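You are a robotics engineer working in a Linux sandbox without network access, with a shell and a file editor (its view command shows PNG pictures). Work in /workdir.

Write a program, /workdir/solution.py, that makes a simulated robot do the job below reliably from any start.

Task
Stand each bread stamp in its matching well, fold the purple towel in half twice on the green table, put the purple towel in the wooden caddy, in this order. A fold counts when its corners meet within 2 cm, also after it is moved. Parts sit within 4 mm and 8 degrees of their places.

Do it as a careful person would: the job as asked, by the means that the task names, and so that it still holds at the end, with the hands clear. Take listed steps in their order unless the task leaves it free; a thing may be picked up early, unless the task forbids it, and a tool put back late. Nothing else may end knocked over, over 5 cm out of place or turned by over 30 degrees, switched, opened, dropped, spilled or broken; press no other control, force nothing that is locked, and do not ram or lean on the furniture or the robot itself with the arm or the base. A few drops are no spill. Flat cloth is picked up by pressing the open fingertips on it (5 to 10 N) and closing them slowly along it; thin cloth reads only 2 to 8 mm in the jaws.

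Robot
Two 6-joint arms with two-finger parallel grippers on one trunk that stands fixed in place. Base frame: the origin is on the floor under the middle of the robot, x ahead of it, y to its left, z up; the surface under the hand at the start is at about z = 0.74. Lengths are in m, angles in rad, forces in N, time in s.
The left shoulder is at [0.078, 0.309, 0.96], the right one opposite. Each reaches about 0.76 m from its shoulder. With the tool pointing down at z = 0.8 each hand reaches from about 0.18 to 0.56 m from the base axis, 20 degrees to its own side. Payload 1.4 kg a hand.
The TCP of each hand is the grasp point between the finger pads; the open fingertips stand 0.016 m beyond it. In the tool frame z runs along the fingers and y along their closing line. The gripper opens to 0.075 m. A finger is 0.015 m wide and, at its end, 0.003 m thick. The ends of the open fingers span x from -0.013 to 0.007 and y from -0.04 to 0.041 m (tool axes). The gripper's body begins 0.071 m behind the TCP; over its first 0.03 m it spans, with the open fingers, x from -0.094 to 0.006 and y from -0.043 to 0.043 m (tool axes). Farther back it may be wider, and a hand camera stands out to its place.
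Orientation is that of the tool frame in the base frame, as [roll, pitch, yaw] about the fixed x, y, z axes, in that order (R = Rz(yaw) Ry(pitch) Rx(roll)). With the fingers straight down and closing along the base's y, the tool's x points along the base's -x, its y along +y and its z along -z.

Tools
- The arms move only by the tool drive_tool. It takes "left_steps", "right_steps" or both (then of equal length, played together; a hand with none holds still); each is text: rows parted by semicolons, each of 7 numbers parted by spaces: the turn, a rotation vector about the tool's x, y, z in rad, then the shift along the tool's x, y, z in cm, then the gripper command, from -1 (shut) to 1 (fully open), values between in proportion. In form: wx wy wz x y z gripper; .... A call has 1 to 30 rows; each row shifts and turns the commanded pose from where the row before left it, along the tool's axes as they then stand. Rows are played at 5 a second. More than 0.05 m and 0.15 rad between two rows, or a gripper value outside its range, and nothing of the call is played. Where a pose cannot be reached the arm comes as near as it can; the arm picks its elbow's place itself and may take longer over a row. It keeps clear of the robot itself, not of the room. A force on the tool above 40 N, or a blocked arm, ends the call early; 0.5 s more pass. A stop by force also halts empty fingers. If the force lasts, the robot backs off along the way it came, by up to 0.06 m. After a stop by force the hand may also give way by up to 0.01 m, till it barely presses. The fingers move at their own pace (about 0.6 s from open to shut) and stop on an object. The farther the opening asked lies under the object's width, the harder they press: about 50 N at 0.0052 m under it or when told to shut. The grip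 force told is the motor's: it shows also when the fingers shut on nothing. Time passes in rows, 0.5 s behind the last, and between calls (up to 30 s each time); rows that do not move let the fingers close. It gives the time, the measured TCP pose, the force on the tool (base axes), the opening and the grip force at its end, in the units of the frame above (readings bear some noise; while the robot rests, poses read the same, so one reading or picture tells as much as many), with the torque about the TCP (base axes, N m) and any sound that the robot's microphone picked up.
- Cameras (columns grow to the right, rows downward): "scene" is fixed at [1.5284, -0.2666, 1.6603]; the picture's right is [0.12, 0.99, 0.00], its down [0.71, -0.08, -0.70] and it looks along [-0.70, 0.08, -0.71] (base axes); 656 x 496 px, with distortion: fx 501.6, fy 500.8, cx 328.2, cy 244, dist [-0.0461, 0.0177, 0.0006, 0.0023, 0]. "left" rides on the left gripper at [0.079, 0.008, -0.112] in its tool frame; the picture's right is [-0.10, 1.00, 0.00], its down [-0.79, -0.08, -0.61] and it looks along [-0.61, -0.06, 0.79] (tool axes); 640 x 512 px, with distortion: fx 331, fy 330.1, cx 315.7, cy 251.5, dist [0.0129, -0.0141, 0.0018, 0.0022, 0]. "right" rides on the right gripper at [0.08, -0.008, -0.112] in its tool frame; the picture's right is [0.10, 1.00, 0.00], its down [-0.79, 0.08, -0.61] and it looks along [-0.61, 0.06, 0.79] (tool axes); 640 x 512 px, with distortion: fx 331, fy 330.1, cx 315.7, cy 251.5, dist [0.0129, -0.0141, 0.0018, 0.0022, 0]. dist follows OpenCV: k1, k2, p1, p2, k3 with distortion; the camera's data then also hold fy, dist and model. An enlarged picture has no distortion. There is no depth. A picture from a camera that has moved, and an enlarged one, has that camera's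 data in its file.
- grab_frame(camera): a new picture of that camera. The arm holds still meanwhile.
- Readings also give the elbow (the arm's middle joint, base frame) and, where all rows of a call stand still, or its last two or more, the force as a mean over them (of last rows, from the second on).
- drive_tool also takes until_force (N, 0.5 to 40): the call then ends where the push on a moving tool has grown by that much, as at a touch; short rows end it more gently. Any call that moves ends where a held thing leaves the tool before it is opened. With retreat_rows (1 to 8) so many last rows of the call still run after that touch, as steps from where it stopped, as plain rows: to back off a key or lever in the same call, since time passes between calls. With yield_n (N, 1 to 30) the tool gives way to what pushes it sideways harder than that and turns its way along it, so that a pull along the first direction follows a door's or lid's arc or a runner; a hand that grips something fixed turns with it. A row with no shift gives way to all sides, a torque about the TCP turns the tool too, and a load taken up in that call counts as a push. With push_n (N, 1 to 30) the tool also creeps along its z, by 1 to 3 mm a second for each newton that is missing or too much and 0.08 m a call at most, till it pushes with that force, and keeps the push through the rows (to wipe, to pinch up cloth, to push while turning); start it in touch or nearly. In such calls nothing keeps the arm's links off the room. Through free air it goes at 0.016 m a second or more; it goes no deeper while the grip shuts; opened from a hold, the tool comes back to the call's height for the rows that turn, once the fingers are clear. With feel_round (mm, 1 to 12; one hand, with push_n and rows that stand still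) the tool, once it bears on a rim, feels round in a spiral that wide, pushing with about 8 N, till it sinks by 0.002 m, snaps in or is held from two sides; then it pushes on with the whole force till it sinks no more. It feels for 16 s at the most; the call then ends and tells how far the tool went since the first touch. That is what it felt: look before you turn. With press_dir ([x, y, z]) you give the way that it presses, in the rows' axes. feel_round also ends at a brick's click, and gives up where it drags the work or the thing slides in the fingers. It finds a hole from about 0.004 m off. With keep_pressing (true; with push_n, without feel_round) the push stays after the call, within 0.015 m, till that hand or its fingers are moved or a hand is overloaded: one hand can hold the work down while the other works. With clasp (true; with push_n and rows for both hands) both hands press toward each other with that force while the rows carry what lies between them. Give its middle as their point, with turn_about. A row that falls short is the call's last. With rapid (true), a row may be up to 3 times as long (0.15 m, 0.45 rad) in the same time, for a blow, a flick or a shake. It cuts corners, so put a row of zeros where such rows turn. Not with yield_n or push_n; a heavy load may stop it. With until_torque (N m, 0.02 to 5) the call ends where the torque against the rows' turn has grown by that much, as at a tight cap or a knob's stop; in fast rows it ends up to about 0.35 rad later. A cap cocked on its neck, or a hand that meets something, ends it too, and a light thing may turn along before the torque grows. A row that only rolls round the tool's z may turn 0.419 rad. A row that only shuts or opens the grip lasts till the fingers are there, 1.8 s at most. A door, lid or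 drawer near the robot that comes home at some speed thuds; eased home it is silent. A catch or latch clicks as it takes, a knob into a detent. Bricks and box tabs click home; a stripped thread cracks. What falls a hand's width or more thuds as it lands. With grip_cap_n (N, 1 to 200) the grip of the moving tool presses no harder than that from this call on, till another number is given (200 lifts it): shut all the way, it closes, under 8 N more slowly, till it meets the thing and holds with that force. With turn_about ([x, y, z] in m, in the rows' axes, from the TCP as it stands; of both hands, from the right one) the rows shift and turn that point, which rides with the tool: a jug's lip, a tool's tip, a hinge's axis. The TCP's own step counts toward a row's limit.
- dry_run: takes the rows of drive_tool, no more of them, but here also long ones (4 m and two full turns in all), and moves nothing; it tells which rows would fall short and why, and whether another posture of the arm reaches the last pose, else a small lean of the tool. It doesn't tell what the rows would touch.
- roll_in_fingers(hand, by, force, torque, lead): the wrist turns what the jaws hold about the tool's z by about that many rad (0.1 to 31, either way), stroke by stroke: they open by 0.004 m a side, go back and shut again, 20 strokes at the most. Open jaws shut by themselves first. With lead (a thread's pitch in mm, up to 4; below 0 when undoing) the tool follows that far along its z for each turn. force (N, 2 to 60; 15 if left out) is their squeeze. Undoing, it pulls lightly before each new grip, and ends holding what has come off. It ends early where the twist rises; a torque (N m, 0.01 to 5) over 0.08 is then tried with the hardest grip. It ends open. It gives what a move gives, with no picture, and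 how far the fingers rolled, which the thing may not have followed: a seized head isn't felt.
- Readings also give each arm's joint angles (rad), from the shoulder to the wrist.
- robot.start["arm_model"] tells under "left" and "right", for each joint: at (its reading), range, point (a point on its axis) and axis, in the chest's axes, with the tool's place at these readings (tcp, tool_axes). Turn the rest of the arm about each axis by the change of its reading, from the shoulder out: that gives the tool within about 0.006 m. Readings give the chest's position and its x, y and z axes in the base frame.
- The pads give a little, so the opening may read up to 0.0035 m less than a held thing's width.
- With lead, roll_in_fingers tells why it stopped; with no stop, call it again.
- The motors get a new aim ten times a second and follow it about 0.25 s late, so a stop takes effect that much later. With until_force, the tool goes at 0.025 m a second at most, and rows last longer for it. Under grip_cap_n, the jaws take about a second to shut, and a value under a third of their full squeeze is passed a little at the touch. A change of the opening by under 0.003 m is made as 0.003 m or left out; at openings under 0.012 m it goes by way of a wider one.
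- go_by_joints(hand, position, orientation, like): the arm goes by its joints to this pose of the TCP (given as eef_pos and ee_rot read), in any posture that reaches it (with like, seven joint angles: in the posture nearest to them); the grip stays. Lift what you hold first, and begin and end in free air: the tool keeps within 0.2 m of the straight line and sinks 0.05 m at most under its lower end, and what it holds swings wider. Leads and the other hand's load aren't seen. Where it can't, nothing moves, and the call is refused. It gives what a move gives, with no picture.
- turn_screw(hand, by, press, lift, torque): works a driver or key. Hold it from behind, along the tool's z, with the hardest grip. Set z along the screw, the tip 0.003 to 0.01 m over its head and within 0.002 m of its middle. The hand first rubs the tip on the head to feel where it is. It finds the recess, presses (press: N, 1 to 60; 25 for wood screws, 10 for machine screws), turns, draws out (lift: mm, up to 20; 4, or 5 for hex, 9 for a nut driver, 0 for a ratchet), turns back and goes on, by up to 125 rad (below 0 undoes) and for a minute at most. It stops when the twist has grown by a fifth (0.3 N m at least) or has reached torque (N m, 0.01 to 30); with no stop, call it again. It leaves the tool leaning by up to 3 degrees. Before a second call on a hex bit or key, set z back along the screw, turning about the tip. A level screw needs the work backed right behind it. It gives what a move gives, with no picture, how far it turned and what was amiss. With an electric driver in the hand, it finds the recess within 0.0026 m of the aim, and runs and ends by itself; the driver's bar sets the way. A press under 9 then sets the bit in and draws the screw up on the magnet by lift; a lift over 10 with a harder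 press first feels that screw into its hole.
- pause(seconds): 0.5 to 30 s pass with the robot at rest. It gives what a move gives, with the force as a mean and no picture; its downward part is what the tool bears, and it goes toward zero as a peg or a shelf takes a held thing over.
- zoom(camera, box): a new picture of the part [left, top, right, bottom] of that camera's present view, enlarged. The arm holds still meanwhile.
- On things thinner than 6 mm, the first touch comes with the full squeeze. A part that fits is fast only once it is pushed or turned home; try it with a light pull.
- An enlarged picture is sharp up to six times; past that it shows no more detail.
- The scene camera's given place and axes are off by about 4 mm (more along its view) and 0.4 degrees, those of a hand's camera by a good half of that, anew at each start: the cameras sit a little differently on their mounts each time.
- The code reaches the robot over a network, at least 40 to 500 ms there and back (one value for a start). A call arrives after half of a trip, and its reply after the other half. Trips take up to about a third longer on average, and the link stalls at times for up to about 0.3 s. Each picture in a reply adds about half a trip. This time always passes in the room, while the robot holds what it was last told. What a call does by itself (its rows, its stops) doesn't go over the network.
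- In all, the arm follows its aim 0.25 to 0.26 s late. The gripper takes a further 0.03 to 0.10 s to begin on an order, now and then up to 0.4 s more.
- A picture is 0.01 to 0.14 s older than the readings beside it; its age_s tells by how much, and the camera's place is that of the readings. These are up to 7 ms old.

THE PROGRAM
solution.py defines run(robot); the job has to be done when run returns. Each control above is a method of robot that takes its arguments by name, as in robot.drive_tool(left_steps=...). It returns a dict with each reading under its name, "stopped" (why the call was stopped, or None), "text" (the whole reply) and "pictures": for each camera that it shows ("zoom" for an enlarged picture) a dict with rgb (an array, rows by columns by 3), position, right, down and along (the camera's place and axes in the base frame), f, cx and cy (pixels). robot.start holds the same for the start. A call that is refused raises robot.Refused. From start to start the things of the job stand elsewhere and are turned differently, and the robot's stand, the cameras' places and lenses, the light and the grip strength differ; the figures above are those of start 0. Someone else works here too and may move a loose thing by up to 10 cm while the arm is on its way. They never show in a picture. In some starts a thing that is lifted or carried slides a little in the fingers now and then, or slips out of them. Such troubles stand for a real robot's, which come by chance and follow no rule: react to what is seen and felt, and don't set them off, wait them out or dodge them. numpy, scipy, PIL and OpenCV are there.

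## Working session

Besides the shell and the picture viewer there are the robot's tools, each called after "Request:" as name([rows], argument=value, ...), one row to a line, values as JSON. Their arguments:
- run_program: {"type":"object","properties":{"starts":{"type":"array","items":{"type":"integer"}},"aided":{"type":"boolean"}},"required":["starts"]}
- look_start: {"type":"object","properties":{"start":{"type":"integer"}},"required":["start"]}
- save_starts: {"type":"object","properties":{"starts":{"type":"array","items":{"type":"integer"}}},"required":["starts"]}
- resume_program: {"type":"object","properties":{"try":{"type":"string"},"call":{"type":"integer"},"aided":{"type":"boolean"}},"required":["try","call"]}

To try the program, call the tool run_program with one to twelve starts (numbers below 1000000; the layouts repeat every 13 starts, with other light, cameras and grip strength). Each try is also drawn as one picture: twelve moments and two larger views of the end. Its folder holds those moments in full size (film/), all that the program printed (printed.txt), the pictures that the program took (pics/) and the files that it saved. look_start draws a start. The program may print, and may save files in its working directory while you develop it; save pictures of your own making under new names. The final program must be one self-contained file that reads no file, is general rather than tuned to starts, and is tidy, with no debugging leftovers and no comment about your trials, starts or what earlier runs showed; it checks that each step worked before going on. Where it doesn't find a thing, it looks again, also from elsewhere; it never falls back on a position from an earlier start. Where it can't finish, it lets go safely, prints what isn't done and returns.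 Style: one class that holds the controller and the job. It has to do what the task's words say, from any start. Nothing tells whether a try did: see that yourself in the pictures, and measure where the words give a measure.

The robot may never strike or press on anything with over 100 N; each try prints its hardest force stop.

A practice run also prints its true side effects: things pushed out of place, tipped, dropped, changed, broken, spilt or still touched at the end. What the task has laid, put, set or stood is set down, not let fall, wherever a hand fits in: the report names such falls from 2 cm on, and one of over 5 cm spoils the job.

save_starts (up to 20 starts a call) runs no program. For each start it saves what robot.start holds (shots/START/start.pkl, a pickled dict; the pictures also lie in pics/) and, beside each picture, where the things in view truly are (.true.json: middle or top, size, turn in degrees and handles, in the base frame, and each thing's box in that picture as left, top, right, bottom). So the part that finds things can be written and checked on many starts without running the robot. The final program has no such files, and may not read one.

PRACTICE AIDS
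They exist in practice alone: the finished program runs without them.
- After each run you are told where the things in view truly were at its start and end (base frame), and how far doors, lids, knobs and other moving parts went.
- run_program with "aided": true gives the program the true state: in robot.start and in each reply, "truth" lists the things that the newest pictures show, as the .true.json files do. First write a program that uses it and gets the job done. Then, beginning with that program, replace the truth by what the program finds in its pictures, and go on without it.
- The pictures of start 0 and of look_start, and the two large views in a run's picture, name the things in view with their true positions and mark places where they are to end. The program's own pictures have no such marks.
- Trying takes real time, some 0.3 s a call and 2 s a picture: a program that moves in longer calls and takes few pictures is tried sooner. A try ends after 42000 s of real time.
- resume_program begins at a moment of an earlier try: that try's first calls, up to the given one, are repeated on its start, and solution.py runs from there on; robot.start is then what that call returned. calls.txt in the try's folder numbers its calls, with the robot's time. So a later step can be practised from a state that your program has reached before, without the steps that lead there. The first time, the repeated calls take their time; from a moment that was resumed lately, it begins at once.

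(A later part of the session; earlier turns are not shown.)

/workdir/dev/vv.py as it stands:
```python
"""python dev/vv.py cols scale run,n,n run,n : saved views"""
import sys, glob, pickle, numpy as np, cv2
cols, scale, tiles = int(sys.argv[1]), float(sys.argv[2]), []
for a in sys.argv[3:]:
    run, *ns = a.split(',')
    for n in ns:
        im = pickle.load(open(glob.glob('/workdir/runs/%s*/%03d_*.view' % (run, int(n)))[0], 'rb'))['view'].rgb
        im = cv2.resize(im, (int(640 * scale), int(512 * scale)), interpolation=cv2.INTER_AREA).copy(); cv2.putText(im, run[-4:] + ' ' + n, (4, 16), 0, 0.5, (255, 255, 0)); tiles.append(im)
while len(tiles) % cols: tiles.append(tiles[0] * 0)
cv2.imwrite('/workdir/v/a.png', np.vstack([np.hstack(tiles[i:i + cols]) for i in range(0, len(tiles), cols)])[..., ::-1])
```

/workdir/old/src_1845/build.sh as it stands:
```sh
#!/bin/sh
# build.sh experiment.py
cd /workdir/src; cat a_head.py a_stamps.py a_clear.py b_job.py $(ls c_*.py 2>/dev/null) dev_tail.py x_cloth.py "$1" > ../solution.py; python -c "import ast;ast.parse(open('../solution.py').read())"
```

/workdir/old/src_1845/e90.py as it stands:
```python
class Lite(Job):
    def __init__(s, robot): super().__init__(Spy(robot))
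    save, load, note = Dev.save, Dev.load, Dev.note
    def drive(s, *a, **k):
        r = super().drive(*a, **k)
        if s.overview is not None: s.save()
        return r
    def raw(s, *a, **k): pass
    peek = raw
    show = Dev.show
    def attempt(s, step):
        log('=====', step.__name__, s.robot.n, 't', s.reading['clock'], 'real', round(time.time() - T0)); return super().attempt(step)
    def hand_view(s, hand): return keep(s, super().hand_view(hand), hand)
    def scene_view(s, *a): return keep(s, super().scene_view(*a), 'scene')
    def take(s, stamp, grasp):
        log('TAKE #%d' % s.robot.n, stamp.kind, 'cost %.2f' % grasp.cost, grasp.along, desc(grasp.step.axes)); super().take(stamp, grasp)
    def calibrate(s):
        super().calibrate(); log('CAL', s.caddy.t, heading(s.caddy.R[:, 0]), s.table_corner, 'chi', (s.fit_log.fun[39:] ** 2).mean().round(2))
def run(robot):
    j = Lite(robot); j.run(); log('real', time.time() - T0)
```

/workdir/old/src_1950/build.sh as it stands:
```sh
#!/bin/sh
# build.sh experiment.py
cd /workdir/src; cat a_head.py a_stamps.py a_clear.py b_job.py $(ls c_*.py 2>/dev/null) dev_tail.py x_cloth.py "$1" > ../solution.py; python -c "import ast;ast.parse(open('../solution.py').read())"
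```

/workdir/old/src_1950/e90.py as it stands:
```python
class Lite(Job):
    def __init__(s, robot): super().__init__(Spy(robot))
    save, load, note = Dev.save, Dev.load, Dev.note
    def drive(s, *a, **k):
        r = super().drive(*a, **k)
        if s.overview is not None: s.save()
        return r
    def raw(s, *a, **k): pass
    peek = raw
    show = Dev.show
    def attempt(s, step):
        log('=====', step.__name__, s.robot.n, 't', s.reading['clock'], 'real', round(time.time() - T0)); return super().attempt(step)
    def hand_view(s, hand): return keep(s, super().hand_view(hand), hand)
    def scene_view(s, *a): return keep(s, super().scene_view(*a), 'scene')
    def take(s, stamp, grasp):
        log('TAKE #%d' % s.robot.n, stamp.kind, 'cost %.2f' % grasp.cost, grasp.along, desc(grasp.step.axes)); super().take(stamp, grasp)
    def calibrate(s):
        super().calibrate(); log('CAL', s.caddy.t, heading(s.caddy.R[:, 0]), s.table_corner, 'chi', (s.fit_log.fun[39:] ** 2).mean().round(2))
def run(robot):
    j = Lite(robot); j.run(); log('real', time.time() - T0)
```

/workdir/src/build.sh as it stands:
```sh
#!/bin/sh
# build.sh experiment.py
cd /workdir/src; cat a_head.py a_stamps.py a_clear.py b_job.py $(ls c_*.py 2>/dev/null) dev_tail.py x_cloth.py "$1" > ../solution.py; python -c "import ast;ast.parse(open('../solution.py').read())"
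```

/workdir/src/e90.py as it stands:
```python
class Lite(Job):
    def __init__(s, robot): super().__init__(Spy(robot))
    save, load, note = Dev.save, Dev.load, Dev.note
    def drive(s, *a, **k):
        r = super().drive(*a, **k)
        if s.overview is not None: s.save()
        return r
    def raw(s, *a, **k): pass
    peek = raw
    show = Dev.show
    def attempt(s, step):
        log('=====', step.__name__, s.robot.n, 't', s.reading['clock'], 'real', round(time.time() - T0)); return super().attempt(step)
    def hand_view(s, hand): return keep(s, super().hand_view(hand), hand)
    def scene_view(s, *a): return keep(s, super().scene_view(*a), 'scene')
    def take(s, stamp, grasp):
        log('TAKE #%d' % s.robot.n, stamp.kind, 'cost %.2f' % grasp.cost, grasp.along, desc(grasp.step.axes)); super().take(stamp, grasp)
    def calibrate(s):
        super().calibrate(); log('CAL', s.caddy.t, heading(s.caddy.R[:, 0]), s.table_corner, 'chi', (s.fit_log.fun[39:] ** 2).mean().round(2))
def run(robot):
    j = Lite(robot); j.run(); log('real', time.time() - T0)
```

View /workdir/v/a.png

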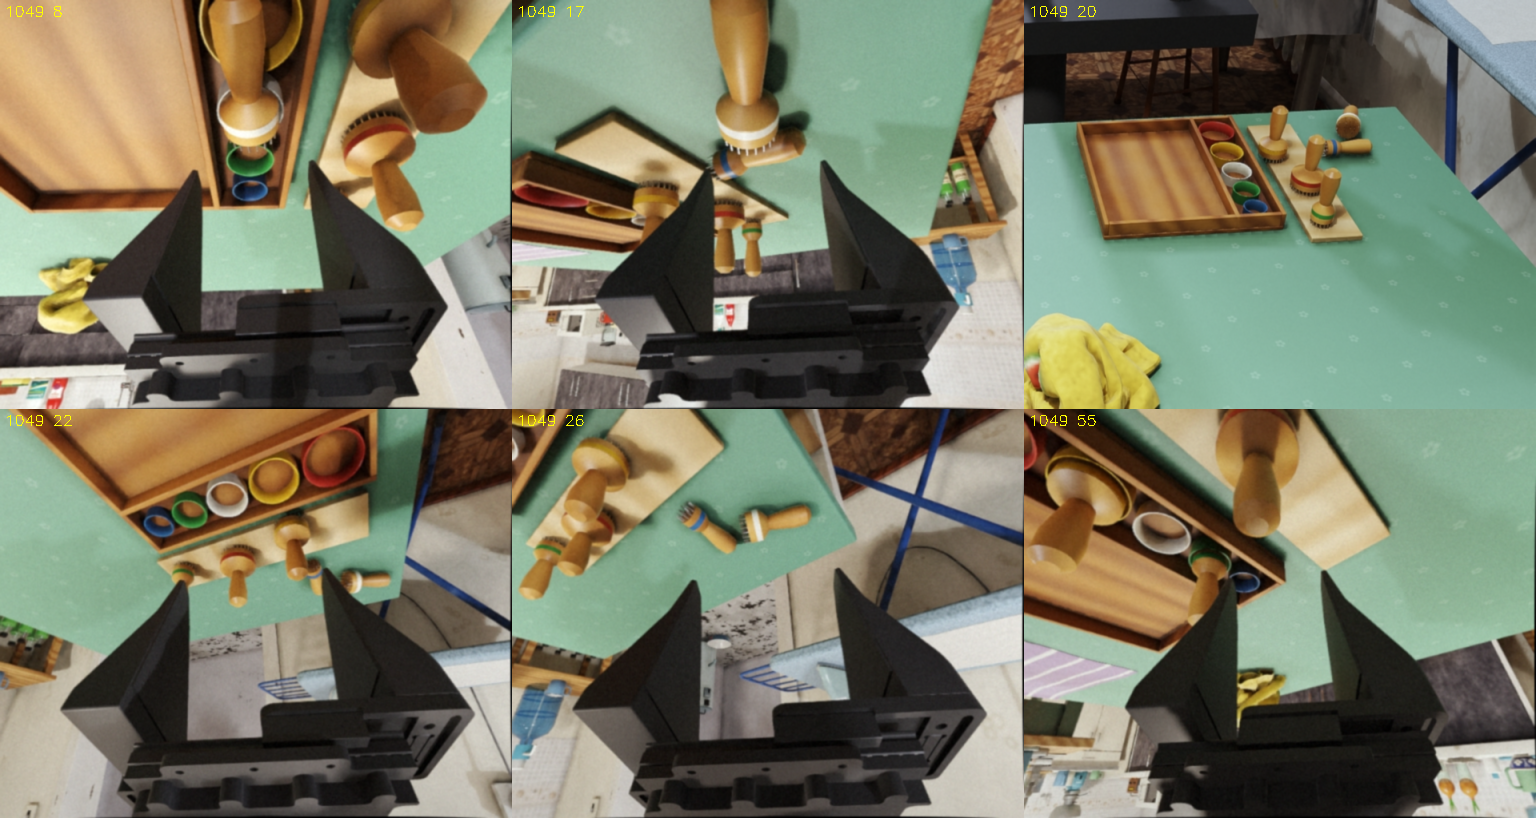

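```bash
cd /workdir; sh src/build.sh e90.py
```

```text
(no output)
```

Request:
run_program(starts=[1054,1055,1056,1057,1058,1059])

```text
start 1054: the program ran to its end; ended at 457 s after 216 calls; force stops 0; side effects: none; picture: runs/195_start1054/film.png
truly, at the start (base frame, m): wooden caddy middle [0.47, 0.19, 0.755], turned 90.0 degrees; smallest bread stamp middle [0.485, 0.365, 0.796], turned 10.0 degrees; small bread stamp middle [0.645, 0.518, 0.755], turned 162.0 degrees; medium bread stamp middle [0.356, 0.4, 0.796], turned 90.0 degrees; large bread stamp middle [0.46, 0.422, 0.796], turned 12.0 degrees; largest bread stamp middle [0.56, 0.421, 0.796], turned -45.0 degrees; purple towel middle [0.445, -0.283, 0.741], its own corners [[0.595, -0.04, 0.741], [0.278, -0.057, 0.742], [0.301, -0.518, 0.741], [0.618, -0.5, 0.741]], 100% lying open; green table top [0.67, 0.07, 0.74], turned 90.0 degrees; wooden caddy top [0.47, 0.154, 0.748], turned 90.0 degrees; stamp board middle [0.49, 0.4, 0.745], turned 90.0 degrees
truly, at the end (base frame, m): wooden caddy middle [0.47, 0.19, 0.755], turned 90.0 degrees; smallest bread stamp middle [0.587, 0.292, 0.794], turned 30.0 degrees; small bread stamp middle [0.54, 0.291, 0.794], turned 84.0 degrees; medium bread stamp middle [0.489, 0.29, 0.794], turned 80.0 degrees; large bread stamp middle [0.431, 0.29, 0.794], turned 2.0 degrees; largest bread stamp middle [0.367, 0.291, 0.794], turned -5.0 degrees; purple towel middle [0.471, 0.151, 0.752], its own corners [[0.363, 0.075, 0.749], [0.364, 0.067, 0.751], [0.367, 0.073, 0.752], [0.372, 0.067, 0.755]], 27% lying open; green table top [0.67, 0.07, 0.74], turned 90.0 degrees; wooden caddy top [0.47, 0.154, 0.748], turned 90.0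 degrees; stamp board middle [0.49, 0.4, 0.745], turned 90.0 degrees
truly, parts that move: iron heat dial turns from 0 (shut) to 270 (open) degrees: 0 at the start, 0 to 0 on the way, 0 at the end; noodle machine crank turns from 0 (shut) to 360 (open) degrees: -0 at the start, -0 to -0 on the way, -0 at the end
Looking again: the small stamp did not stay as it was set.
Done.

start 1055: the program ran to its end; ended at 434 s after 215 calls; force stops 0; side effects: none; picture: runs/195_start1055/film.png
truly, at the start (base frame, m): wooden caddy middle [0.47, 0.19, 0.755], turned 90.0 degrees; smallest bread stamp middle [0.493, 0.374, 0.796], turned -91.0 degrees; small bread stamp middle [0.628, 0.4, 0.796], turned 91.0 degrees; medium bread stamp middle [0.335, 0.413, 0.796], turned -56.0 degrees; large bread stamp middle [0.475, 0.545, 0.759], turned 2.0 degrees; largest bread stamp middle [0.557, 0.398, 0.796], turned 91.0 degrees; purple towel middle [0.407, -0.353, 0.736], its own corners [[0.596, -0.141, 0.741], [0.281, -0.103, 0.742], [0.254, -0.528, 0.69], [0.537, -0.535, 0.675]], 93% lying open; green table top [0.67, 0.07, 0.74], turned 90.0 degrees; wooden caddy top [0.47, 0.154, 0.748], turned 90.0 degrees; stamp board middle [0.493, 0.397, 0.745], turned 91.0 degrees
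truly, at the end (base frame, m): wooden caddy middle [0.47, 0.19, 0.755], turned 90.0 degrees; smallest bread stamp middle [0.586, 0.291, 0.794], turned -61.0 degrees; small bread stamp middle [0.54, 0.292, 0.794], turned 53.0 degrees; medium bread stamp middle [0.488, 0.291, 0.794], turned -105.0 degrees; large bread stamp middle [0.431, 0.29, 0.794], turned -13.0 degrees; largest bread stamp middle [0.367, 0.29, 0.794], turned 28.0 degrees; purple towel middle [0.47, 0.156, 0.755], its own corners [[0.353, 0.089, 0.749], [0.377, 0.069, 0.75], [0.37, 0.081, 0.754], [0.369, 0.082, 0.758]], 25% lying open; green table top [0.67, 0.07, 0.74], turned 90.0 degrees; wooden caddy top [0.47, 0.154, 0.748], turned 90.0 degrees; stamp board middle [0.493, 0.397, 0.745], turned 91.0 degrees
truly, parts that move: iron heat dial turns from 0 (shut) to 270 (open) degrees: 0 at the start, 0 to 0 on the way, 0 at the end; noodle machine crank turns from 0 (shut) to 360 (open) degrees: -0 at the start, -0 to -0 on the way, -0 at the end
Done.

start 1056: the program ran to its end; ended at 491 s after 223 calls; force stops 0; side effects: none; picture: runs/195_start1056/film.png
truly, at the start (base frame, m): wooden caddy middle [0.52, 0.24, 0.755], turned 90.0 degrees; smallest bread stamp middle [0.529, 0.481, 0.796], turned -83.0 degrees; small bread stamp middle [0.684, 0.419, 0.796], turned -176.0 degrees; medium bread stamp middle [0.406, 0.456, 0.796], turned 90.0 degrees; large bread stamp middle [0.476, 0.455, 0.796], turned 90.0 degrees; largest bread stamp middle [0.604, 0.455, 0.796], turned 90.0 degrees; purple towel middle [0.464, -0.297, 0.737], its own corners [[0.656, -0.088, 0.741], [0.342, -0.045, 0.742], [0.288, -0.501, 0.713], [0.589, -0.495, 0.679]],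 95% lying open; green table top [0.72, 0.12, 0.74], turned 90.0 degrees; wooden caddy top [0.52, 0.204, 0.748], turned 90.0 degrees; stamp board middle [0.54, 0.455, 0.745], turned 90.0 degrees
truly, at the end (base frame, m): wooden caddy middle [0.52, 0.24, 0.755], turned 90.0 degrees; smallest bread stamp middle [0.636, 0.341, 0.794], turned -72.0 degrees; small bread stamp middle [0.589, 0.341, 0.794], turned 171.0 degrees; medium bread stamp middle [0.539, 0.341, 0.794], turned 95.0 degrees; large bread stamp middle [0.481, 0.342, 0.794], turned 50.0 degrees; largest bread stamp middle [0.416, 0.34, 0.794], turned 30.0 degrees; purple towel middle [0.524, 0.2, 0.752], its own corners [[0.416, 0.124, 0.749], [0.415, 0.118, 0.751], [0.416, 0.124, 0.752], [0.42, 0.122, 0.754]], 26% lying open; green table top [0.72, 0.12, 0.74], turned 90.0 degrees; wooden caddy top [0.52, 0.204, 0.748], turned 90.0 degrees; stamp board middle [0.54, 0.455, 0.745], turned 90.0 degrees
truly, parts that move: iron heat dial turns from 0 (shut) to 270 (open) degrees: 0 at the start, 0 to 0 on the way, 0 at the end; noodle machine crank turns from 0 (shut) to 360 (open) degrees: -0 at the start, -0 to -0 on the way, -0 at the end
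Looking again: the medium stamp does not go down at its place.
Done.

start 1057: the program ran to its end; ended at 361 s after 191 calls; force stops 0; side effects: none; picture: runs/195_start1057/film.png
truly, at the start (base frame, m): wooden caddy middle [0.47, 0.19, 0.755], turned 90.0 degrees; smallest bread stamp middle [0.479, 0.393, 0.796], turned 92.0 degrees; small bread stamp middle [0.612, 0.428, 0.796], turned 101.0 degrees; medium bread stamp middle [0.341, 0.416, 0.796], turned -164.0 degrees; large bread stamp middle [0.418, 0.391, 0.796], turned 92.0 degrees; largest bread stamp middle [0.546, 0.395, 0.796], turned 92.0 degrees; purple towel middle [0.457, -0.304, 0.741], its own corners [[0.643, -0.087, 0.741], [0.329, -0.055, 0.742], [0.278, -0.513, 0.741], [0.593, -0.545, 0.74]], 100% lying open; green table top [0.67, 0.07, 0.74], turned 90.0 degrees; wooden caddy top [0.47, 0.154, 0.748], turned 90.0 degrees; stamp board middle [0.482, 0.393, 0.745], turned 92.0 degrees; iron middle [0.43, 0.95, 0.935], turned 90.0 degrees; creased white napkin middle [0.128, 0.951, 0.86], its own corners [[0.282, 0.813, 0.86], [0.285, 1.075, 0.86], [-0.018, 1.083, 0.86], [-0.021, 0.821, 0.86]], 100% lying open
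truly, at the end (base frame, m): wooden caddy middle [0.47, 0.19, 0.755], turned 90.0 degrees; smallest bread stamp middle [0.586, 0.291, 0.794], turned 13.0 degrees; small bread stamp middle [0.54, 0.292, 0.794], turned 111.0 degrees; medium bread stamp middle [0.489, 0.292, 0.794], turned 147.0 degrees; large bread stamp middle [0.431, 0.291, 0.794], turned 102.0 degrees; largest bread stamp middle [0.367, 0.291, 0.794], turned 122.0 degrees; purple towel middle [0.468, -0.083, 0.745], its own corners [[0.647, 0.048, 0.741], [0.334, 0.049, 0.741], [0.286, -0.263, 0.741], [0.598, -0.303, 0.741]], 75% lying open; green table top [0.67, 0.07, 0.74], turned 90.0 degrees; wooden caddy top [0.47, 0.154, 0.748], turned 90.0 degrees; stamp board middle [0.482, 0.393, 0.745], turned 92.0 degrees
Stopped: the towel does not come within reach.
Stopped: the towel does not come within reach.
Stopped: the towel does not come within reach.
Not done: the towel's first fold, the towel's second fold, putting the towel in the caddy, the last check of the stamps.

start 1058: the program ran to its end; ended at 503 s after 230 calls; force stops 0; side effects: none; picture: runs/195_start1058/film.png
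truly, at the start (base frame, m): wooden caddy middle [0.52, 0.24, 0.755], turned 90.0 degrees; smallest bread stamp middle [0.541, 0.426, 0.796], turned -157.0 degrees; small bread stamp middle [0.774, 0.491, 0.755], turned -108.0 degrees; medium bread stamp middle [0.383, 0.438, 0.796], turned 47.0 degrees; large bread stamp middle [0.475, 0.438, 0.796], turned -77.0 degrees; largest bread stamp middle [0.6, 0.453, 0.796], turned 92.0 degrees; purple towel middle [0.511, -0.275, 0.74], its own corners [[0.678, -0.043, 0.741], [0.361, -0.037, 0.742], [0.35, -0.497, 0.734], [0.667, -0.501, 0.73]], 100% lying open; green table top [0.72, 0.12, 0.74], turned 90.0 degrees; wooden caddy top [0.52, 0.204, 0.748], turned 90.0 degrees; stamp board middle [0.536, 0.451, 0.745], turned 92.0 degrees
truly, at the end (base frame, m): wooden caddy middle [0.52, 0.24, 0.755], turned 90.0 degrees; smallest bread stamp middle [0.637, 0.34, 0.794], turned -127.0 degrees; small bread stamp middle [0.59, 0.341, 0.794], turned -50.0 degrees; medium bread stamp middle [0.539, 0.341, 0.794], turned 7.0 degrees; large bread stamp middle [0.482, 0.342, 0.794], turned -77.0 degrees; largest bread stamp middle [0.417, 0.341, 0.794], turned 142.0 degrees; purple towel middle [0.524, 0.201, 0.752], its own corners [[0.413, 0.127, 0.749], [0.413, 0.121, 0.751], [0.415, 0.132, 0.752], [0.42, 0.125, 0.754]], 26% lying open; green table top [0.72, 0.12, 0.74], turned 90.0 degrees; wooden caddy top [0.52, 0.204, 0.748], turned 90.0 degrees; stamp board middle [0.536, 0.451, 0.745], turned 92.0 degrees
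truly, parts that move: iron heat dial turns from 0 (shut) to 270 (open) degrees: 0 at the start, 0 to 0 on the way, 0 at the end; noodle machine crank turns from 0 (shut) to 360 (open) degrees: -0 at the start, -0 to -0 on the way, -0 at the end
Looking again: the small stamp did not stay as it was set.
Done.

start 1059: the program ran to its end; ended at 401 s after 208 calls; force stops 0; side effects: none; picture: runs/195_start1059/film.png
truly, at the start (base frame, m): wooden caddy middle [0.47, 0.14, 0.755], turned 90.0 degrees; smallest bread stamp middle [0.487, 0.35, 0.796], turned 90.0 degrees; small bread stamp middle [0.73, 0.277, 0.756], turned -111.0 degrees; medium bread stamp middle [0.34, 0.487, 0.757], turned -13.0 degrees; large bread stamp middle [0.426, 0.35, 0.796], turned 90.0 degrees; largest bread stamp middle [0.586, 0.412, 0.791], turned -72.0 degrees; purple towel middle [0.465, -0.375, 0.74], its own corners [[0.679, -0.186, 0.741], [0.371, -0.11, 0.742], [0.259, -0.558, 0.741], [0.566, -0.596, 0.693]], 100% lying open; green table top [0.67, 0.02, 0.74], turned 90.0 degrees; wooden caddy top [0.47, 0.104, 0.748], turned 90.0 degrees; stamp board middle [0.49, 0.35, 0.745], turned 90.0 degrees
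truly, at the end (base frame, m): wooden caddy middle [0.47, 0.14, 0.755], turned 90.0 degrees; smallest bread stamp middle [0.586, 0.241, 0.794], turned 80.0 degrees; small bread stamp middle [0.54, 0.241, 0.794], turned 139.0 degrees; medium bread stamp middle [0.489, 0.241, 0.794], turned -111.0 degrees; large bread stamp middle [0.431, 0.241, 0.794], turned 60.0 degrees; largest bread stamp middle [0.368, 0.241, 0.794], turned -84.0 degrees; purple towel middle [0.458, 0.112, 0.752], its own corners [[0.364, 0.028, 0.749], [0.362, 0.025, 0.751], [0.35, 0.036, 0.751], [0.354, 0.033, 0.754]], 26% lying open; green table top [0.67, 0.02, 0.74], turned 90.0 degrees; wooden caddy top [0.47, 0.104, 0.748], turned 90.0 degrees; stamp board middle [0.49, 0.35, 0.745], turned 90.0 degrees
truly, parts that move: noodle machine crank turns from 0 (shut) to 360 (open) degrees: -0 at the start, -0 to -0 on the way, -0 at the end
Done.
```

```bash
cd /workdir; cat src/c_towel.py | sed -n 1,260p
```

```text
    # ---- handling cloth

    def tip(self, hand):
        return fingertips(*self.pose(hand))

    def leaning(self, hand, point, axes, way, *rest, **named):
        """The step to a point with the fingers leaned toward a way as little as the arm's reach allows."""
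        for lean in np.arange(0, 1.2, 0.02):
            step = tips_at(point, turn(lean * np.cross(way, Z)) @ axes, *rest, **named)
            if self.room(hand, *step[:2]) > 0.06:
                return step
        raise Trouble(f"the {hand} hand can't reach {point.round(2)}")

    def reaching(self, hand, point, axes, *rest, **named):
        return self.leaning(hand, point, axes, unit(flat(point) - flat(shoulder(hand))), *rest, **named)

    def holds_cloth(self, hand):
        return self.goal[hand].opening == 0 and 0.0012 < self.width(hand) < 0.02

    def check_hold(self, *hands):
        if not all(map(self.holds_cloth, hands)):
            raise Trouble("the towel is not in the fingers")

    def pinch(self, spots, axes, cant, push=8):
        """Presses both hands' open fingertips on the cloth, with the jaws' line sloped by cant more than usual, and closes them along it."""
        aims, misses = dict(spots), dict.fromkeys(SIDE, 0)
        axes = {hand: axes[hand] @ turn((JAW_CANT[hand] + cant) * X) for hand in SIDE}

        def at(hand, height, *rest, **named):
            return tips_at(aims[hand] + height * Z, axes[hand], *rest, **named)

        for _ in range(3):
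            aims = {hand: aims[hand] - misses[hand] for hand in SIDE}
            self.lead({hand: [at(hand, 0.015, 0.04, 0), at(hand, 0.006), at(hand, -0.001, 0.04, 4, 2)] for hand in SIDE})
            misses = {hand: flat(self.tip(hand)) - spots[hand] for hand in SIDE}
            self.note(misses=list(misses.values()))
            if max(abs(misses[hand] @ axes[hand][:, 1]) for hand in SIDE) < 0.0025:
                break
        aims = {hand: aims[hand] + (self.tip(hand)[2] + 0.001 - aims[hand][2]) * Z for hand in SIDE}  # the push counts from the touch
        self.note(touch=[aims[hand][2] - TABLE_Z for hand in SIDE])
        self.drive({hand: [Step(opening=max(0.017, self.width(hand)), push=push), at(hand, -0.001, 0.017, rows=6)] for hand in SIDE})
        self.note(cant=cant, now=[self.pose(hand)[1][2, 1] for hand in SIDE])
        self.drive({hand: [at(hand, -0.001, 0.0, push), Step(rows=3)] for hand in SIDE}, grip_cap_n=40)
        self.note(w=[self.width(hand) for hand in SIDE], grip=[self.reading[hand + '_grip_force'] for hand in SIDE])
        for _ in range(3):
            weak = [hand for hand in SIDE if self.reading[hand + "_grip_force"] < 10]
            if weak:
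                self.drive({hand: [tips_at(flat(self.tip(hand)), axes[hand], push=0)] for hand in SIDE})
                self.drive({hand: [Step(opening=self.width(hand) + 0.004), Step(opening=0.0), Step(rows=2)] for hand in weak})
                self.note(w=[self.width(hand) for hand in SIDE], grip=[self.reading[hand + '_grip_force'] for hand in SIDE])

    def slide(self, hand, points, angles, push, jaws=None, opening=FULL_OPENING, exact=None):
        """Presses the open fingertips on cloth and leads it through these points, turned by these angles.

        The jaws may be wanted along a given line, and the length of the slide may be wanted exact along another.
        """
        azimuths = np.arange(0, 2 * np.pi, 0.1) if jaws is None else heading(jaws) + np.array([-1, 1]) * np.pi / 2
        spins, choices = np.array([turn(angle * Z) for angle in angles]), []
        for azimuth, tilt in product(azimuths, np.arange(-0.6, 0.81, 0.1)):
            axes = spins @ tool_axes(azimuth, tilt)
            positions = points - axes @ FINGERTIP
            room, rolls = self.room(hand, positions + 0.03 * Z, axes).min(), self.joints(hand, positions, axes)[:, 5]
            if room > 0.02 and abs(np.diff(rolls)).max() < 2:
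                choices.append((abs(tilt) + 20 * max(0, 0.15 - room) + 0.05 * abs(rolls).max(), positions, axes))
        for _, positions, axes in sorted(choices, key=lambda choice: choice[0]):
            if hand_gaps(positions + 0.005 * Z, axes, opening, self.bodies()).min() > 0.006:
                break
        else:
            raise Trouble(f"the {hand} hand can't slide the towel there")
        leg = points[-1] - points[-2]
        positions[-1] += leg * min(0.3, 0.009 / (np.linalg.norm(leg) + 1e-9))  # as far as the soft joints trail
        steps = [Step(*pose) for pose in zip(positions, axes)]
        self.note(slide=axes[0][:, 2], jaws=axes[0][:, 1], shift=points[-1] - points[0], angle=angles[-1])
        self.travel(hand, Step(positions[0] + 0.035 * Z, axes[0], opening))
        self.lead({hand: [Step(positions[0] + 0.012 * Z), steps[0]._replace(push=push, rows=3)]}, 0.03)
        end = self.tip(hand) + points[-1] - points[0]
        self.lead({hand: [*steps[1:], Step(rows=1)]}, 0.03)
        for _ in range(0 if exact is None else 4):
            way = exact * np.sign(leg @ exact)
            lack = (end - self.tip(hand)) @ way + 0.002  # the cloth yields before it follows
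            self.note(lack=lack)
            if lack < 0.0012:
                break
            self.lead({hand: [Step(self.goal[hand].position + (lack + 0.001) * way, rows=2)]})
        self.lead({hand: [Step(self.pose(hand)[0], push=0, rows=2), Step(self.pose(hand)[0] + 0.04 * Z)]}, 0.03)
        self.travel(hand, Step(*self.rest_pose(hand), FULL_OPENING))

    # ---- finding the towel

    def towel_views(self, middle, width):
        """Views in which to look for the towel, each with its middle: around a point, all over its side of the table, and from a hand."""
        yield self.scene_view(middle, width), middle
        middle = self.table_corner + [0.2, 0.36, 0]
        yield self.scene_view(middle, 1.1), middle
        view = self.look_at(RIGHT, middle, 0.5)
        self.park(RIGHT)
        yield view, middle

    def find_towel(self):
        """The open towel's middle and the directions of its sides, from its far edge."""
        for view, middle in self.towel_views(self.table_corner + [0.2, 0.28, 0], 0.75):
            points = towel_points(view, middle)
            if len(points) > 0.55 * TOWEL_WIDTH * TOWEL_LENGTH * 1e6:
                far_left, far_right = corner_of(points, X + Y), corner_of(points, X - Y)
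                along = unit(far_left - far_right)
                across = np.cross(along, Z)
                whole = np.linalg.norm(far_left - far_right) > TOWEL_LENGTH - 0.015
                far = (far_left + far_right) / 2 if whole else far_left - TOWEL_LENGTH / 2 * along
                return Record(middle=far - TOWEL_WIDTH / 2 * across, across=across, along=along, whole=whole)
        raise Trouble("the towel is not seen lying open")

    def find_folded(self, middle, width, way, height=0.003):
        """The rectangle around the folded towel."""
        for view, middle in self.towel_views(middle, width):
            points = towel_points(view, middle, height)
            points = points[points[:, 1] > self.table_corner[1]]
            pixels = project(view, points)
            if len(points) > 0.12 * TOWEL_WIDTH * TOWEL_LENGTH * 1e6 and (pixels > 4).all() and (pixels < np.array(view.image.shape[1::-1]) - 5).all():
                return rectangle_of(points, way)
        raise Trouble("the towel is not seen")

    def find_strip(self):
        """The once folded towel. Its right end may hang over the table's edge, so it is measured from its left end."""
        strip = self.find_folded(self.table_corner + [0.1, 0.29, 0], 0.7, Y)
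        if strip.breadth > 0.2 or strip.length < 0.3:
            raise Trouble("the towel does not lie folded once")
        strip.middle, strip.length = strip.middle + (strip.length - STRIP_LENGTH) / 2 * strip.along, STRIP_LENGTH
        return strip

    def find_packet(self, height=0.008):
        """The twice folded towel, whose length points to its loop."""
        packet = self.find_folded(self.packet.middle, 0.5, self.packet.along, height)
        if packet.breadth > 0.22 or packet.length > 0.3:
            raise Trouble("the towel does not lie folded twice")
        self.packet = packet
        return packet

    # ---- folding

    def drag_towel(self, towel, shift):
        """Slides the open towel by the side that leads."""
        spots = [towel.middle + (TOWEL_LENGTH / 2 - 0.05) * np.sign(shift @ towel.along) * towel.along + part * towel.across
                 for part in np.arange(-0.11, 0.111, 0.01)]
        for spot in sorted(spots, key=lambda spot: -unit(spot - towel.middle) @ shift):
            ends = np.array([spot, spot + shift])
            if ends[:, 0].min() > self.table_corner[0] + 0.035:
                with suppress(Trouble):
                    return self.slide(RIGHT, ends - 0.002 * Z, [0, 0], 5, towel.along, 0.05)
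        raise Trouble("the towel can't be slid within reach")

    def middle_spots(self, towel, shift=0):
        return {hand: towel.middle + shift + SIDE[hand] * (TOWEL_LENGTH / 2 - HEM_INSET[hand]) * towel.along for hand in SIDE}

    def middle_axes(self, hand, towel, spot):
        """How a hand takes the open towel at a spot; the left one has to lean for it. Jaws set askew make the halves hang true."""
        way = turn(0.2 * Z) @ -towel.along
        return self.leaning(hand, spot + 0.03 * Z - 0.004 * towel.along, tool_axes(heading(way), 0), way).axes

    def middle_lean(self, towel, shift=0):
        """How far the hands would lean to take the open towel, if that can be done well within the table's edges."""
        spots = self.middle_spots(towel, shift)
        if all(((spot - self.table_corner)[:2] > [0.045, 0.08]).all() for spot in spots.values()):
            with suppress(Trouble):
                return max(np.arccos(-self.middle_axes(hand, towel, spot)[2, 2]) for hand, spot in spots.items())
        return np.pi

    def towel_within_reach(self):
        """Slides the towel till both hands reach its long middle line."""
        for _ in range(4):
            towel = self.find_towel()
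            self.note(lean=self.middle_lean(towel))
            if towel.whole and self.middle_lean(towel) < 0.53:
                return towel
            aside = self.caddy.t[1] - 0.165 - TOWEL_LENGTH / 2 * towel.along[1] - TOWEL_WIDTH / 2 * abs(towel.across[1]) - towel.middle[1]
            shifts = [aside * Y + ahead * X for ahead in np.arange(-0.07, 0.071, 0.01)]
            self.drag_towel(towel, min(shifts, key=lambda shift: max(0.4, self.middle_lean(towel, shift)) + 2 * abs(shift[0])))
        raise Trouble("the towel does not come within reach")

    def see_middle(self, hand, towel, rough):
        """The spot on the open towel's middle line, as the hand sees it that hovers roughly over it."""
        view = self.hand_view(hand)
        points, outward = towel_points(view, rough, 0.001, (0.25, 0.2)), SIDE[hand] * towel.along
        beside = points[abs((points - rough) @ towel.along + 0.025) < 0.025]
        across = ((beside - rough) @ towel.across).max(initial=0) - TOWEL_WIDTH / 2
        along = (border_of(points, rough - 0.07 * towel.across, outward) - rough) @ outward - HEM_INSET[hand]
        by_stripes = stripes_beside(view, rough, towel.across) - MIDDLE_STRIPE
        self.note(across=across, along=along, stripes=by_stripes)
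        if max(abs(across), abs(along)) > 0.03:
            raise Trouble("the towel is not where it was")
        return rough + next(iter(by_stripes[abs(by_stripes - across) < 0.02]), across) * towel.across + along * outward

    def lifts_evenly(self, hand, towel):
        """Whether a hand has raised the towel in a single ridge along its middle."""
        seen = stripes_beside(self.hand_view(hand), self.tip(hand), towel.across)
        self.note(up=seen, w=self.width(hand), lean=np.arccos(-self.pose(hand)[1][2, 2]), room=self.room(hand, *self.pose(hand)))
        seen = seen[(abs(seen) > 0.012) & (abs(seen) < 0.1)]
        return len(seen) >= 3 and any((abs(seen[:, None] - nearness * PINCHED_STRIPES) < 0.006).any(1).all() for nearness in (1, 1.06, 1.12))

    def take_middle(self, towel, cant):
        """Pinches up the open towel at two spots on its middle line; returns them and the hands' axes."""
        spots = self.middle_spots(towel)
        self.lead(self.swing({hand: tips_at(spots[hand] + 0.03 * Z, self.middle_axes(hand, towel, spots[hand]), 0.04) for hand in SIDE}))
        spots = {hand: self.see_middle(hand, towel, spots[hand]) for hand in SIDE}
        axes = {hand: self.middle_axes(hand, towel, spots[hand]) for hand in SIDE}
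        self.pinch(spots, axes, cant)
        lift = {hand: [tips_at(spots[hand] + 0.02 * Z, axes[hand], push=0, rows=2)] for hand in SIDE}
        if self.drive(lift):
            self.drive(lift)
        return spots, axes

    def flatten(self, towel, spots):
        """Lets go of the open towel and draws its halves apart at both ends, which takes out its ridges."""
        self.lead({hand: [Step(opening=0.03, rows=3), Step(self.goal[hand].position + 0.04 * Z)] for hand in SIDE})
        self.park(*SIDE)
        for way, hand in product((towel.across, -towel.across), SIDE):
            ends = spots[hand] + np.outer([0.06, 0.095], way)
            if ends[:, 0].min() > self.table_corner[0] + 0.02:
                with suppress(Trouble):
                    self.slide(hand, ends - 0.002 * Z, [0, 0], 5, opening=0.03)
                self.raw('RES flat', towel.middle)

    def fold_lengthwise(self):
        """Lifts the towel by its long middle line, so that the halves hang together, and draws it back onto the table."""
        for tries_left, cant in zip(range(4, -1, -1), (0, 0.008, -0.008, 0.016, 0)):
            towel = self.towel_within_reach()
            spots, axes = self.take_middle(towel, cant)
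            if all(self.holds_cloth(hand) and (self.lifts_evenly(hand, towel) or not tries_left) for hand in SIDE):
                break
            print("Flattening the towel: it did not rise in one even ridge.")
            self.flatten(towel, spots)
        self.check_hold(*SIDE)
        self.peek(spots)
        taut = np.linalg.norm(spots[LEFT] - spots[RIGHT]) / 2 + 0.005
        edge = flat([self.table_corner[0], self.caddy.t[1] - 0.408])

        def held(hand, ahead, height, *rest, **named):
            straight = turn(-heading(towel.across) * Z) @ axes[hand]
            return self.leaning(hand, edge + [ahead, SIDE[hand] * taut, height], straight, -Y, *rest, **named)

        self.lead({hand: [held(hand, towel.middle[0] - edge[0] - 0.06, 0.13), held(hand, -0.03, 0.17), held(hand, -0.03, 0.05)] for hand in SIDE}, 0.03)
        self.check_hold(*SIDE)
        self.note(w=[self.width(hand) for hand in SIDE], grip=[self.reading[hand + '_grip_force'] for hand in SIDE])
        self.lead({hand: [held(hand, 0.09, 0.035), held(hand, 0.16, 0.015), held(hand, 0.172, 0.012, 0.024, rows=2),
                          held(hand, 0.19, 0.012, rows=2), held(hand, 0.18, 0.065)] for hand in SIDE}, 0.02)
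        self.park(*SIDE)
        if self.find_strip().breadth > TOWEL_WIDTH / 2 + 0.012:
            raise Trouble("the towel's halves do not meet")

    def see_hem(self, hand, cloth, inward, inset):
        """Points on the cloth's hem, inset from its open side, on that side and on the table's edge, as a hand sees them."""
        rough = cloth.middle - cloth.length / 2 * cloth.along
        edge, open_side = rough - (rough - self.table_corner) @ inward * inward, SIDE[hand] * cloth.across
        point = edge + 0.035 * inward + 0.02 * open_side
        view = self.look_at(hand, point, 0.28, swerve=angle_between(point - shoulder(hand), np.cross(inward, Z)))
        side = border_of(towel_points(view, rough), rough + 0.04 * cloth.along, open_side)
        grip = border_of(towel_points(view, rough, rim=False), side - inset * open_side, -cloth.along)
        found = edge_beside(view, grip - (grip - edge) @ inward * inward, inward)
        self.note(rough=rough, side=side, hem=grip, edge=found)
        self.table_corner = self.table_corner + (found - edge) @ inward * inward
```

```bash
cd /workdir; for r in 195_start1055 195_start1057; do echo == $r; sed -n '/===== fold_lengthwise/,$p' runs/$r/log.txt | cut -c1-210 | head -50; done
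```

```text
== 195_start1055
===== fold_lengthwise 121 t 227.2 real 795
  note #122 lean 3.1416
  note #122 slide [ 0.  0. -1.] jaws [0.1232 0.9924 0.    ] shift [0.     0.1273 0.    ] angle 0
  note #122 routes 1 lack -0.006
  note #126 routes 1 lack -0.006
  note #128 lean 0.08
  note #130 across 0.0059 along -0.0124 stripes [-0.1042 -0.0517 -0.0005  0.0508  0.102 ]
  note #131 across -0.0124 along 0.0022 stripes [-0.0587 -0.0092  0.0395  0.089   0.133 ]
  note #132 misses [[ 0.0004  0.0031  0.    ]
 [-0.0034  0.0001  0.    ]]
  note #133 misses [[-0.0001 -0.0001  0.    ]
 [ 0.0009 -0.002   0.    ]]
  note #133 touch [ 0.0055 -0.0023]
  note #134 cant 0 now [ 0.002  -0.0241]
  note #135 w [0.0021 0.0021] grip [33.7 33.4]
  note #137 up [-0.0857 -0.035  -0.0027  0.027   0.0775  0.1265] w 0.0021 lean 0.1183 room 0.1325
  note #138 up [-0.0842 -0.0337  0.0028  0.026   0.0728  0.121 ] w 0.0021 lean 0.0074 room 0.888
  note #139 w [0.0021 0.0021] grip [33.  33.3]
===== fold_across 142 t 268.7 real 1093
  note #145 rough [ 0.362  -0.4555  0.74  ] side [ 0.2781 -0.4165  0.74  ] hem [ 0.3504 -0.4465  0.74  ] edge [ 0.3504 -0.5294  0.74  ]
  note #145 length 0.465 breadth 0.1562 angle -0.0119 short 0.1004 aside -0.0052
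  note #145 slide [ 0.  0. -1.] jaws [1. 0. 0.] shift [ 0.0065 -0.1005  0.    ] angle -0.0119
  note #145 routes 1 lack -0.006
  note #148 lack -0.0001
  note #149 routes 1 lack -0.006
  note #153 rough [ 0.3665 -0.553   0.74  ] side [ 0.2875 -0.5128  0.74  ] hem [ 0.3594 -0.544   0.74  ] edge [ 0.3594 -0.5286  0.74  ]
  note #153 length 0.465 breadth 0.1548 angle 0.002 short 0.0022 aside -0.0007
  note #157 rough [ 0.3665 -0.553   0.74  ] side [ 0.2865 -0.5128  0.74  ] hem [ 0.3584 -0.5449  0.74  ] edge [ 0.3584 -0.5295  0.74  ]
  note #157 routes 1 lack -0.006
0.27 #159 r t 298.9 [ 0.3519 -0.5129  0.754 ] err [-0.3 -1.4  1.6] [-0.6 -0.  -0.3] dq [ -2. -13.  12. -12.   5.   8.] F [0.1, -1.4, -0.5] w 0.072 0.2
  note #164 bite 0.0153 aside 0.0713 tail [ 0.2882 -0.084   0.74  ] drawn -0.001 w 0.0025
  note #165 miss [ 0.0029 -0.0013  0.0185] w 0.0025
===== stow_towel 168 t 317.1 real 1374
  note #169 length 0.2311 breadth 0.169 miss [-0.0379 -0.1398  0.    ] angle 1.7172
  note #169 slide [ 0.  0. -1.] jaws [0.3739 0.9275 0.    ] shift [0.0379 0.1398 0.    ] angle 1.7772
  note #169 routes 1 lack -0.006
  note #173 routes 1 lack -0.006
  note #175 length 0.2358 breadth 0.1646 miss [-0.0095 -0.019   0.    ] angle -0.1057
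  note #178 rough [ 0.2855 -0.0903  0.74  ] side [ 0.335  -0.1784  0.74  ] hem [ 0.2959 -0.1273  0.74  ] edge [ 0.2703 -0.1273  0.74  ]
  note #178 length 0.236 breadth 0.1645 angle -0.1051 short 0.0431 aside 0.0313
  note #178 slide [ 0.1987  0.     -0.9801] jaws [0. 1. 0.] shift [-0.0385  0.0191  0.    ] angle -0.1051
  note #178 routes 1 lack -0.006
  note #181 lack 0.0102
  note #182 lack 0.0049
  note #183 lack -0.0014
  note #184 routes 1 lack -0.006
  note #188 rough [ 0.25   -0.0762  0.74  ] side [ 0.3027 -0.1611  0.74  ] hem [ 0.2594 -0.1118  0.74  ] edge [ 0.2693 -0.1118  0.74  ]
  note #188 length 0.2347 breadth 0.1643 angle -0.144 short 0.0075 aside 0.0172
  note #188 slide [ 0.  0. -1.] jaws [0. 1. 0.] shift [-0.001   0.0002  0.    ] angle -0.144
  note #188 routes 1 lack -0.006
== 195_start1057
===== fold_lengthwise 103 t 191.7 real 666
  note #104 lean 0.54
  note #104 slide [ 0.0994 -0.0092 -0.995 ] jaws [0.0919 0.9958 0.    ] shift [0.     0.0814 0.    ] angle 0
  note #104 routes 1 lack -0.006
  note #108 routes 1 lack -0.006
  note #110 lean 0.42
  note #110 slide [ 0.0992 -0.0112 -0.995 ] jaws [0.1118 0.9937 0.    ] shift [0.     0.0346 0.    ] angle 0
  note #110 routes 1 lack -0.006
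  note #114 routes 1 lack -0.006
  note #116 lean 0.42
  note #116 slide [ 0.0992 -0.0108 -0.995 ] jaws [0.1081 0.9941 0.    ] shift [0.     0.0366 0.    ] angle 0
  note #116 routes 1 lack -0.006
  note #120 routes 1 lack -0.006
  note #122 lean 0.4
  note #122 slide [ 0.  0. -1.] jaws [0.0979 0.9952 0.    ] shift [0.     0.0398 0.    ] angle 0
  note #122 routes 1 lack -0.006
  note #126 routes 1 lack -0.006
PRINT Stopped: the towel does not come within reach.
  note #131 lean 0.38
  note #131 slide [ 0.  0. -1.] jaws [0.1024 0.9947 0.    ] shift [0.     0.0378 0.    ] angle 0
  note #131 routes 1 lack -0.006
  note #135 routes 1 lack -0.006
  note #138 lean 0.02
  note #138 slide [ 0.  0. -1.] jaws [0.0524 0.9986 0.    ] shift [ 0.     -0.0431  0.    ] angle 0
  note #138 routes 1 lack -0.006
  note #142 routes 1 lack -0.006
  note #145 lean 0.02
  note #145 slide [ 0.  0. -1.] jaws [0.0521 0.9986 0.    ] shift [ 0.     -0.0426  0.    ] angle 0
  note #145 routes 1 lack -0.006
  note #149 routes 1 lack -0.006
  note #152 lean 0.02
  note #152 slide [ 0.  0. -1.] jaws [0.0538 0.9986 0.    ] shift [ 0.     -0.0436  0.    ] angle 0
  note #152 routes 1 lack -0.006
  note #156 routes 1 lack -0.006
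PRINT Stopped: the towel does not come within reach.
  note #162 lean 0.02
  note #162 slide [ 0.  0. -1.] jaws [0.0551 0.9985 0.    ] shift [ 0.    -0.044  0.   ] angle 0
  note #162 routes 1 lack -0.006
  note #166 routes 1 lack -0.006
  note #169 lean 0.02
  note #169 slide [ 0.  0. -1.] jaws [0.0542 0.9985 0.    ] shift [ 0.     -0.0437  0.    ] angle 0
  note #169 routes 1 lack -0.006
  note #173 routes 1 lack -0.006
  note #176 lean 0.02
  note #176 slide [ 0.  0. -1.] jaws [0.0524 0.9986 0.    ] shift [ 0.     -0.0431  0.    ] angle 0
  note #176 routes 1 lack -0.006
  note #180 routes 1 lack -0.006
  note #183 lean 0.02
  note #183 slide [ 0.  0. -1.] jaws [0.0528 0.9986 0.    ] shift [ 0.     -0.0433  0.    ] angle 0
  note #183 routes 1 lack -0.006
```

```bash
cd /workdir; ls runs/195_start1057/*.view | tail -16 | xargs -n1 basename | tr '\n' ' '; cd dev; python vv.py 3 0.8 195_start1057,104,110,116,122,131,138; sed -n '/^def towel_points/,$p' ../src/a_head.py
```

```text
122_scene.view 131_scene.view 137_scene.view 138_scene.view 144_scene.view 145_scene.view 151_scene.view 152_scene.view 161_scene.view 162_scene.view 168_scene.view 169_scene.view 175_scene.view 176_scene.view 182_scene.view 183_scene.view def towel_points(view, middle, height=0.002, half=(0.35, 0.4), rim=True):
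    """The points of a 1 mm grid around a place at which the view shows the towel, with its light rim or only as far as it is purple."""
    grid = table_grid(middle, half, 0.001, height)
    seen, disc = from_above(view, grid), cv2.getStructuringElement(cv2.MORPH_ELLIPSE, (29, 29))
    purple = cv2.morphologyEx(np.uint8(seen[..., 0] > 0.5), cv2.MORPH_OPEN, np.ones((3, 3))) * (grid[..., 0] > 0.2)
    near = cv2.dilate(purple, disc)
    cloth = near * (seen[..., 0] + seen[..., 1] > 0.5) if rim else cv2.erode(near, disc)
    cloth = cv2.morphologyEx(cv2.morphologyEx(cloth, cv2.MORPH_CLOSE, np.ones((5, 5))), cv2.MORPH_OPEN, np.ones((3, 3)))
    return grid[largest_patch(cloth > 0)]


def corner_of(points, way):
    """The corner of a patch of points that lies farthest along a diagonal way."""
    if not len(points):
        raise Trouble("a corner is not seen where it should be")
    reach = points @ unit(way)
    return flat(points[reach > reach.max() - 0.003].mean(0) + 0.003 * unit(way))


def border_of(points, through, way, half=0.015):
    """Where a patch of points ends along a way, going by a band around the line through a point."""
    along, beside = (points - through) @ way, (points - through) @ np.cross(Z, way)
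    lanes = [along[abs(beside - at) < 0.001] for at in np.arange(-half, half, 0.002)]
    ends = [lane.max() for lane in lanes if len(lane)]
    if len(ends) < len(lanes) / 2:
        raise Trouble("an edge is not seen where it should be")
    return flat(through + np.median(ends) * way)


def rectangle_of(points, way):
    """The rectangle around a patch of points, along its main axes; its length is taken along the one that is nearest to a way."""
    main = heading(np.linalg.eigh(np.cov(points[:, :2].T))[1][:, 1])
    along = max((level(main + side * np.pi / 2) for side in range(4)), key=lambda side: side @ way)
    axes = np.array([along, np.cross(along, Z)])
    low, high = np.percentile(points @ axes.T, [1, 99], axis=0)
    length, breadth = (high - low) / 0.98
    return Record(middle=flat((low + high) / 2 @ axes), along=along, across=axes[1], length=length, breadth=breadth)


def stripes_beside(view, point, across):
    """How far across from a point the towel's stripes run; in light or shade they are brighter and paler than its ground."""
    steps, band = np.arange(-0.13, 0.13, 0.0005), np.arange(-0.01, 0.01, 0.001)
    pixels = project(view, flat(point) + 0.001 * Z + band[:, None, None] * np.cross(Z, across) + steps[:, None] * across)
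    tones = np.log(cv2.remap(view.image, np.float32(pixels), None, cv2.INTER_LINEAR) + 6) @ np.array([[0, 1, 0], [-0.5, 1, -0.5]]).T
    light = (cv2.morphologyEx(tones, cv2.MORPH_TOPHAT, np.ones((1, 41))) > [0.3, 0.15]).all(-1).mean(0) > 0.4
    runs = np.split(steps, np.flatnonzero(np.diff(light)) + 1)[int(not light[0])::2]
    return np.array([run.mean() for run in runs if len(run) > 6])
```

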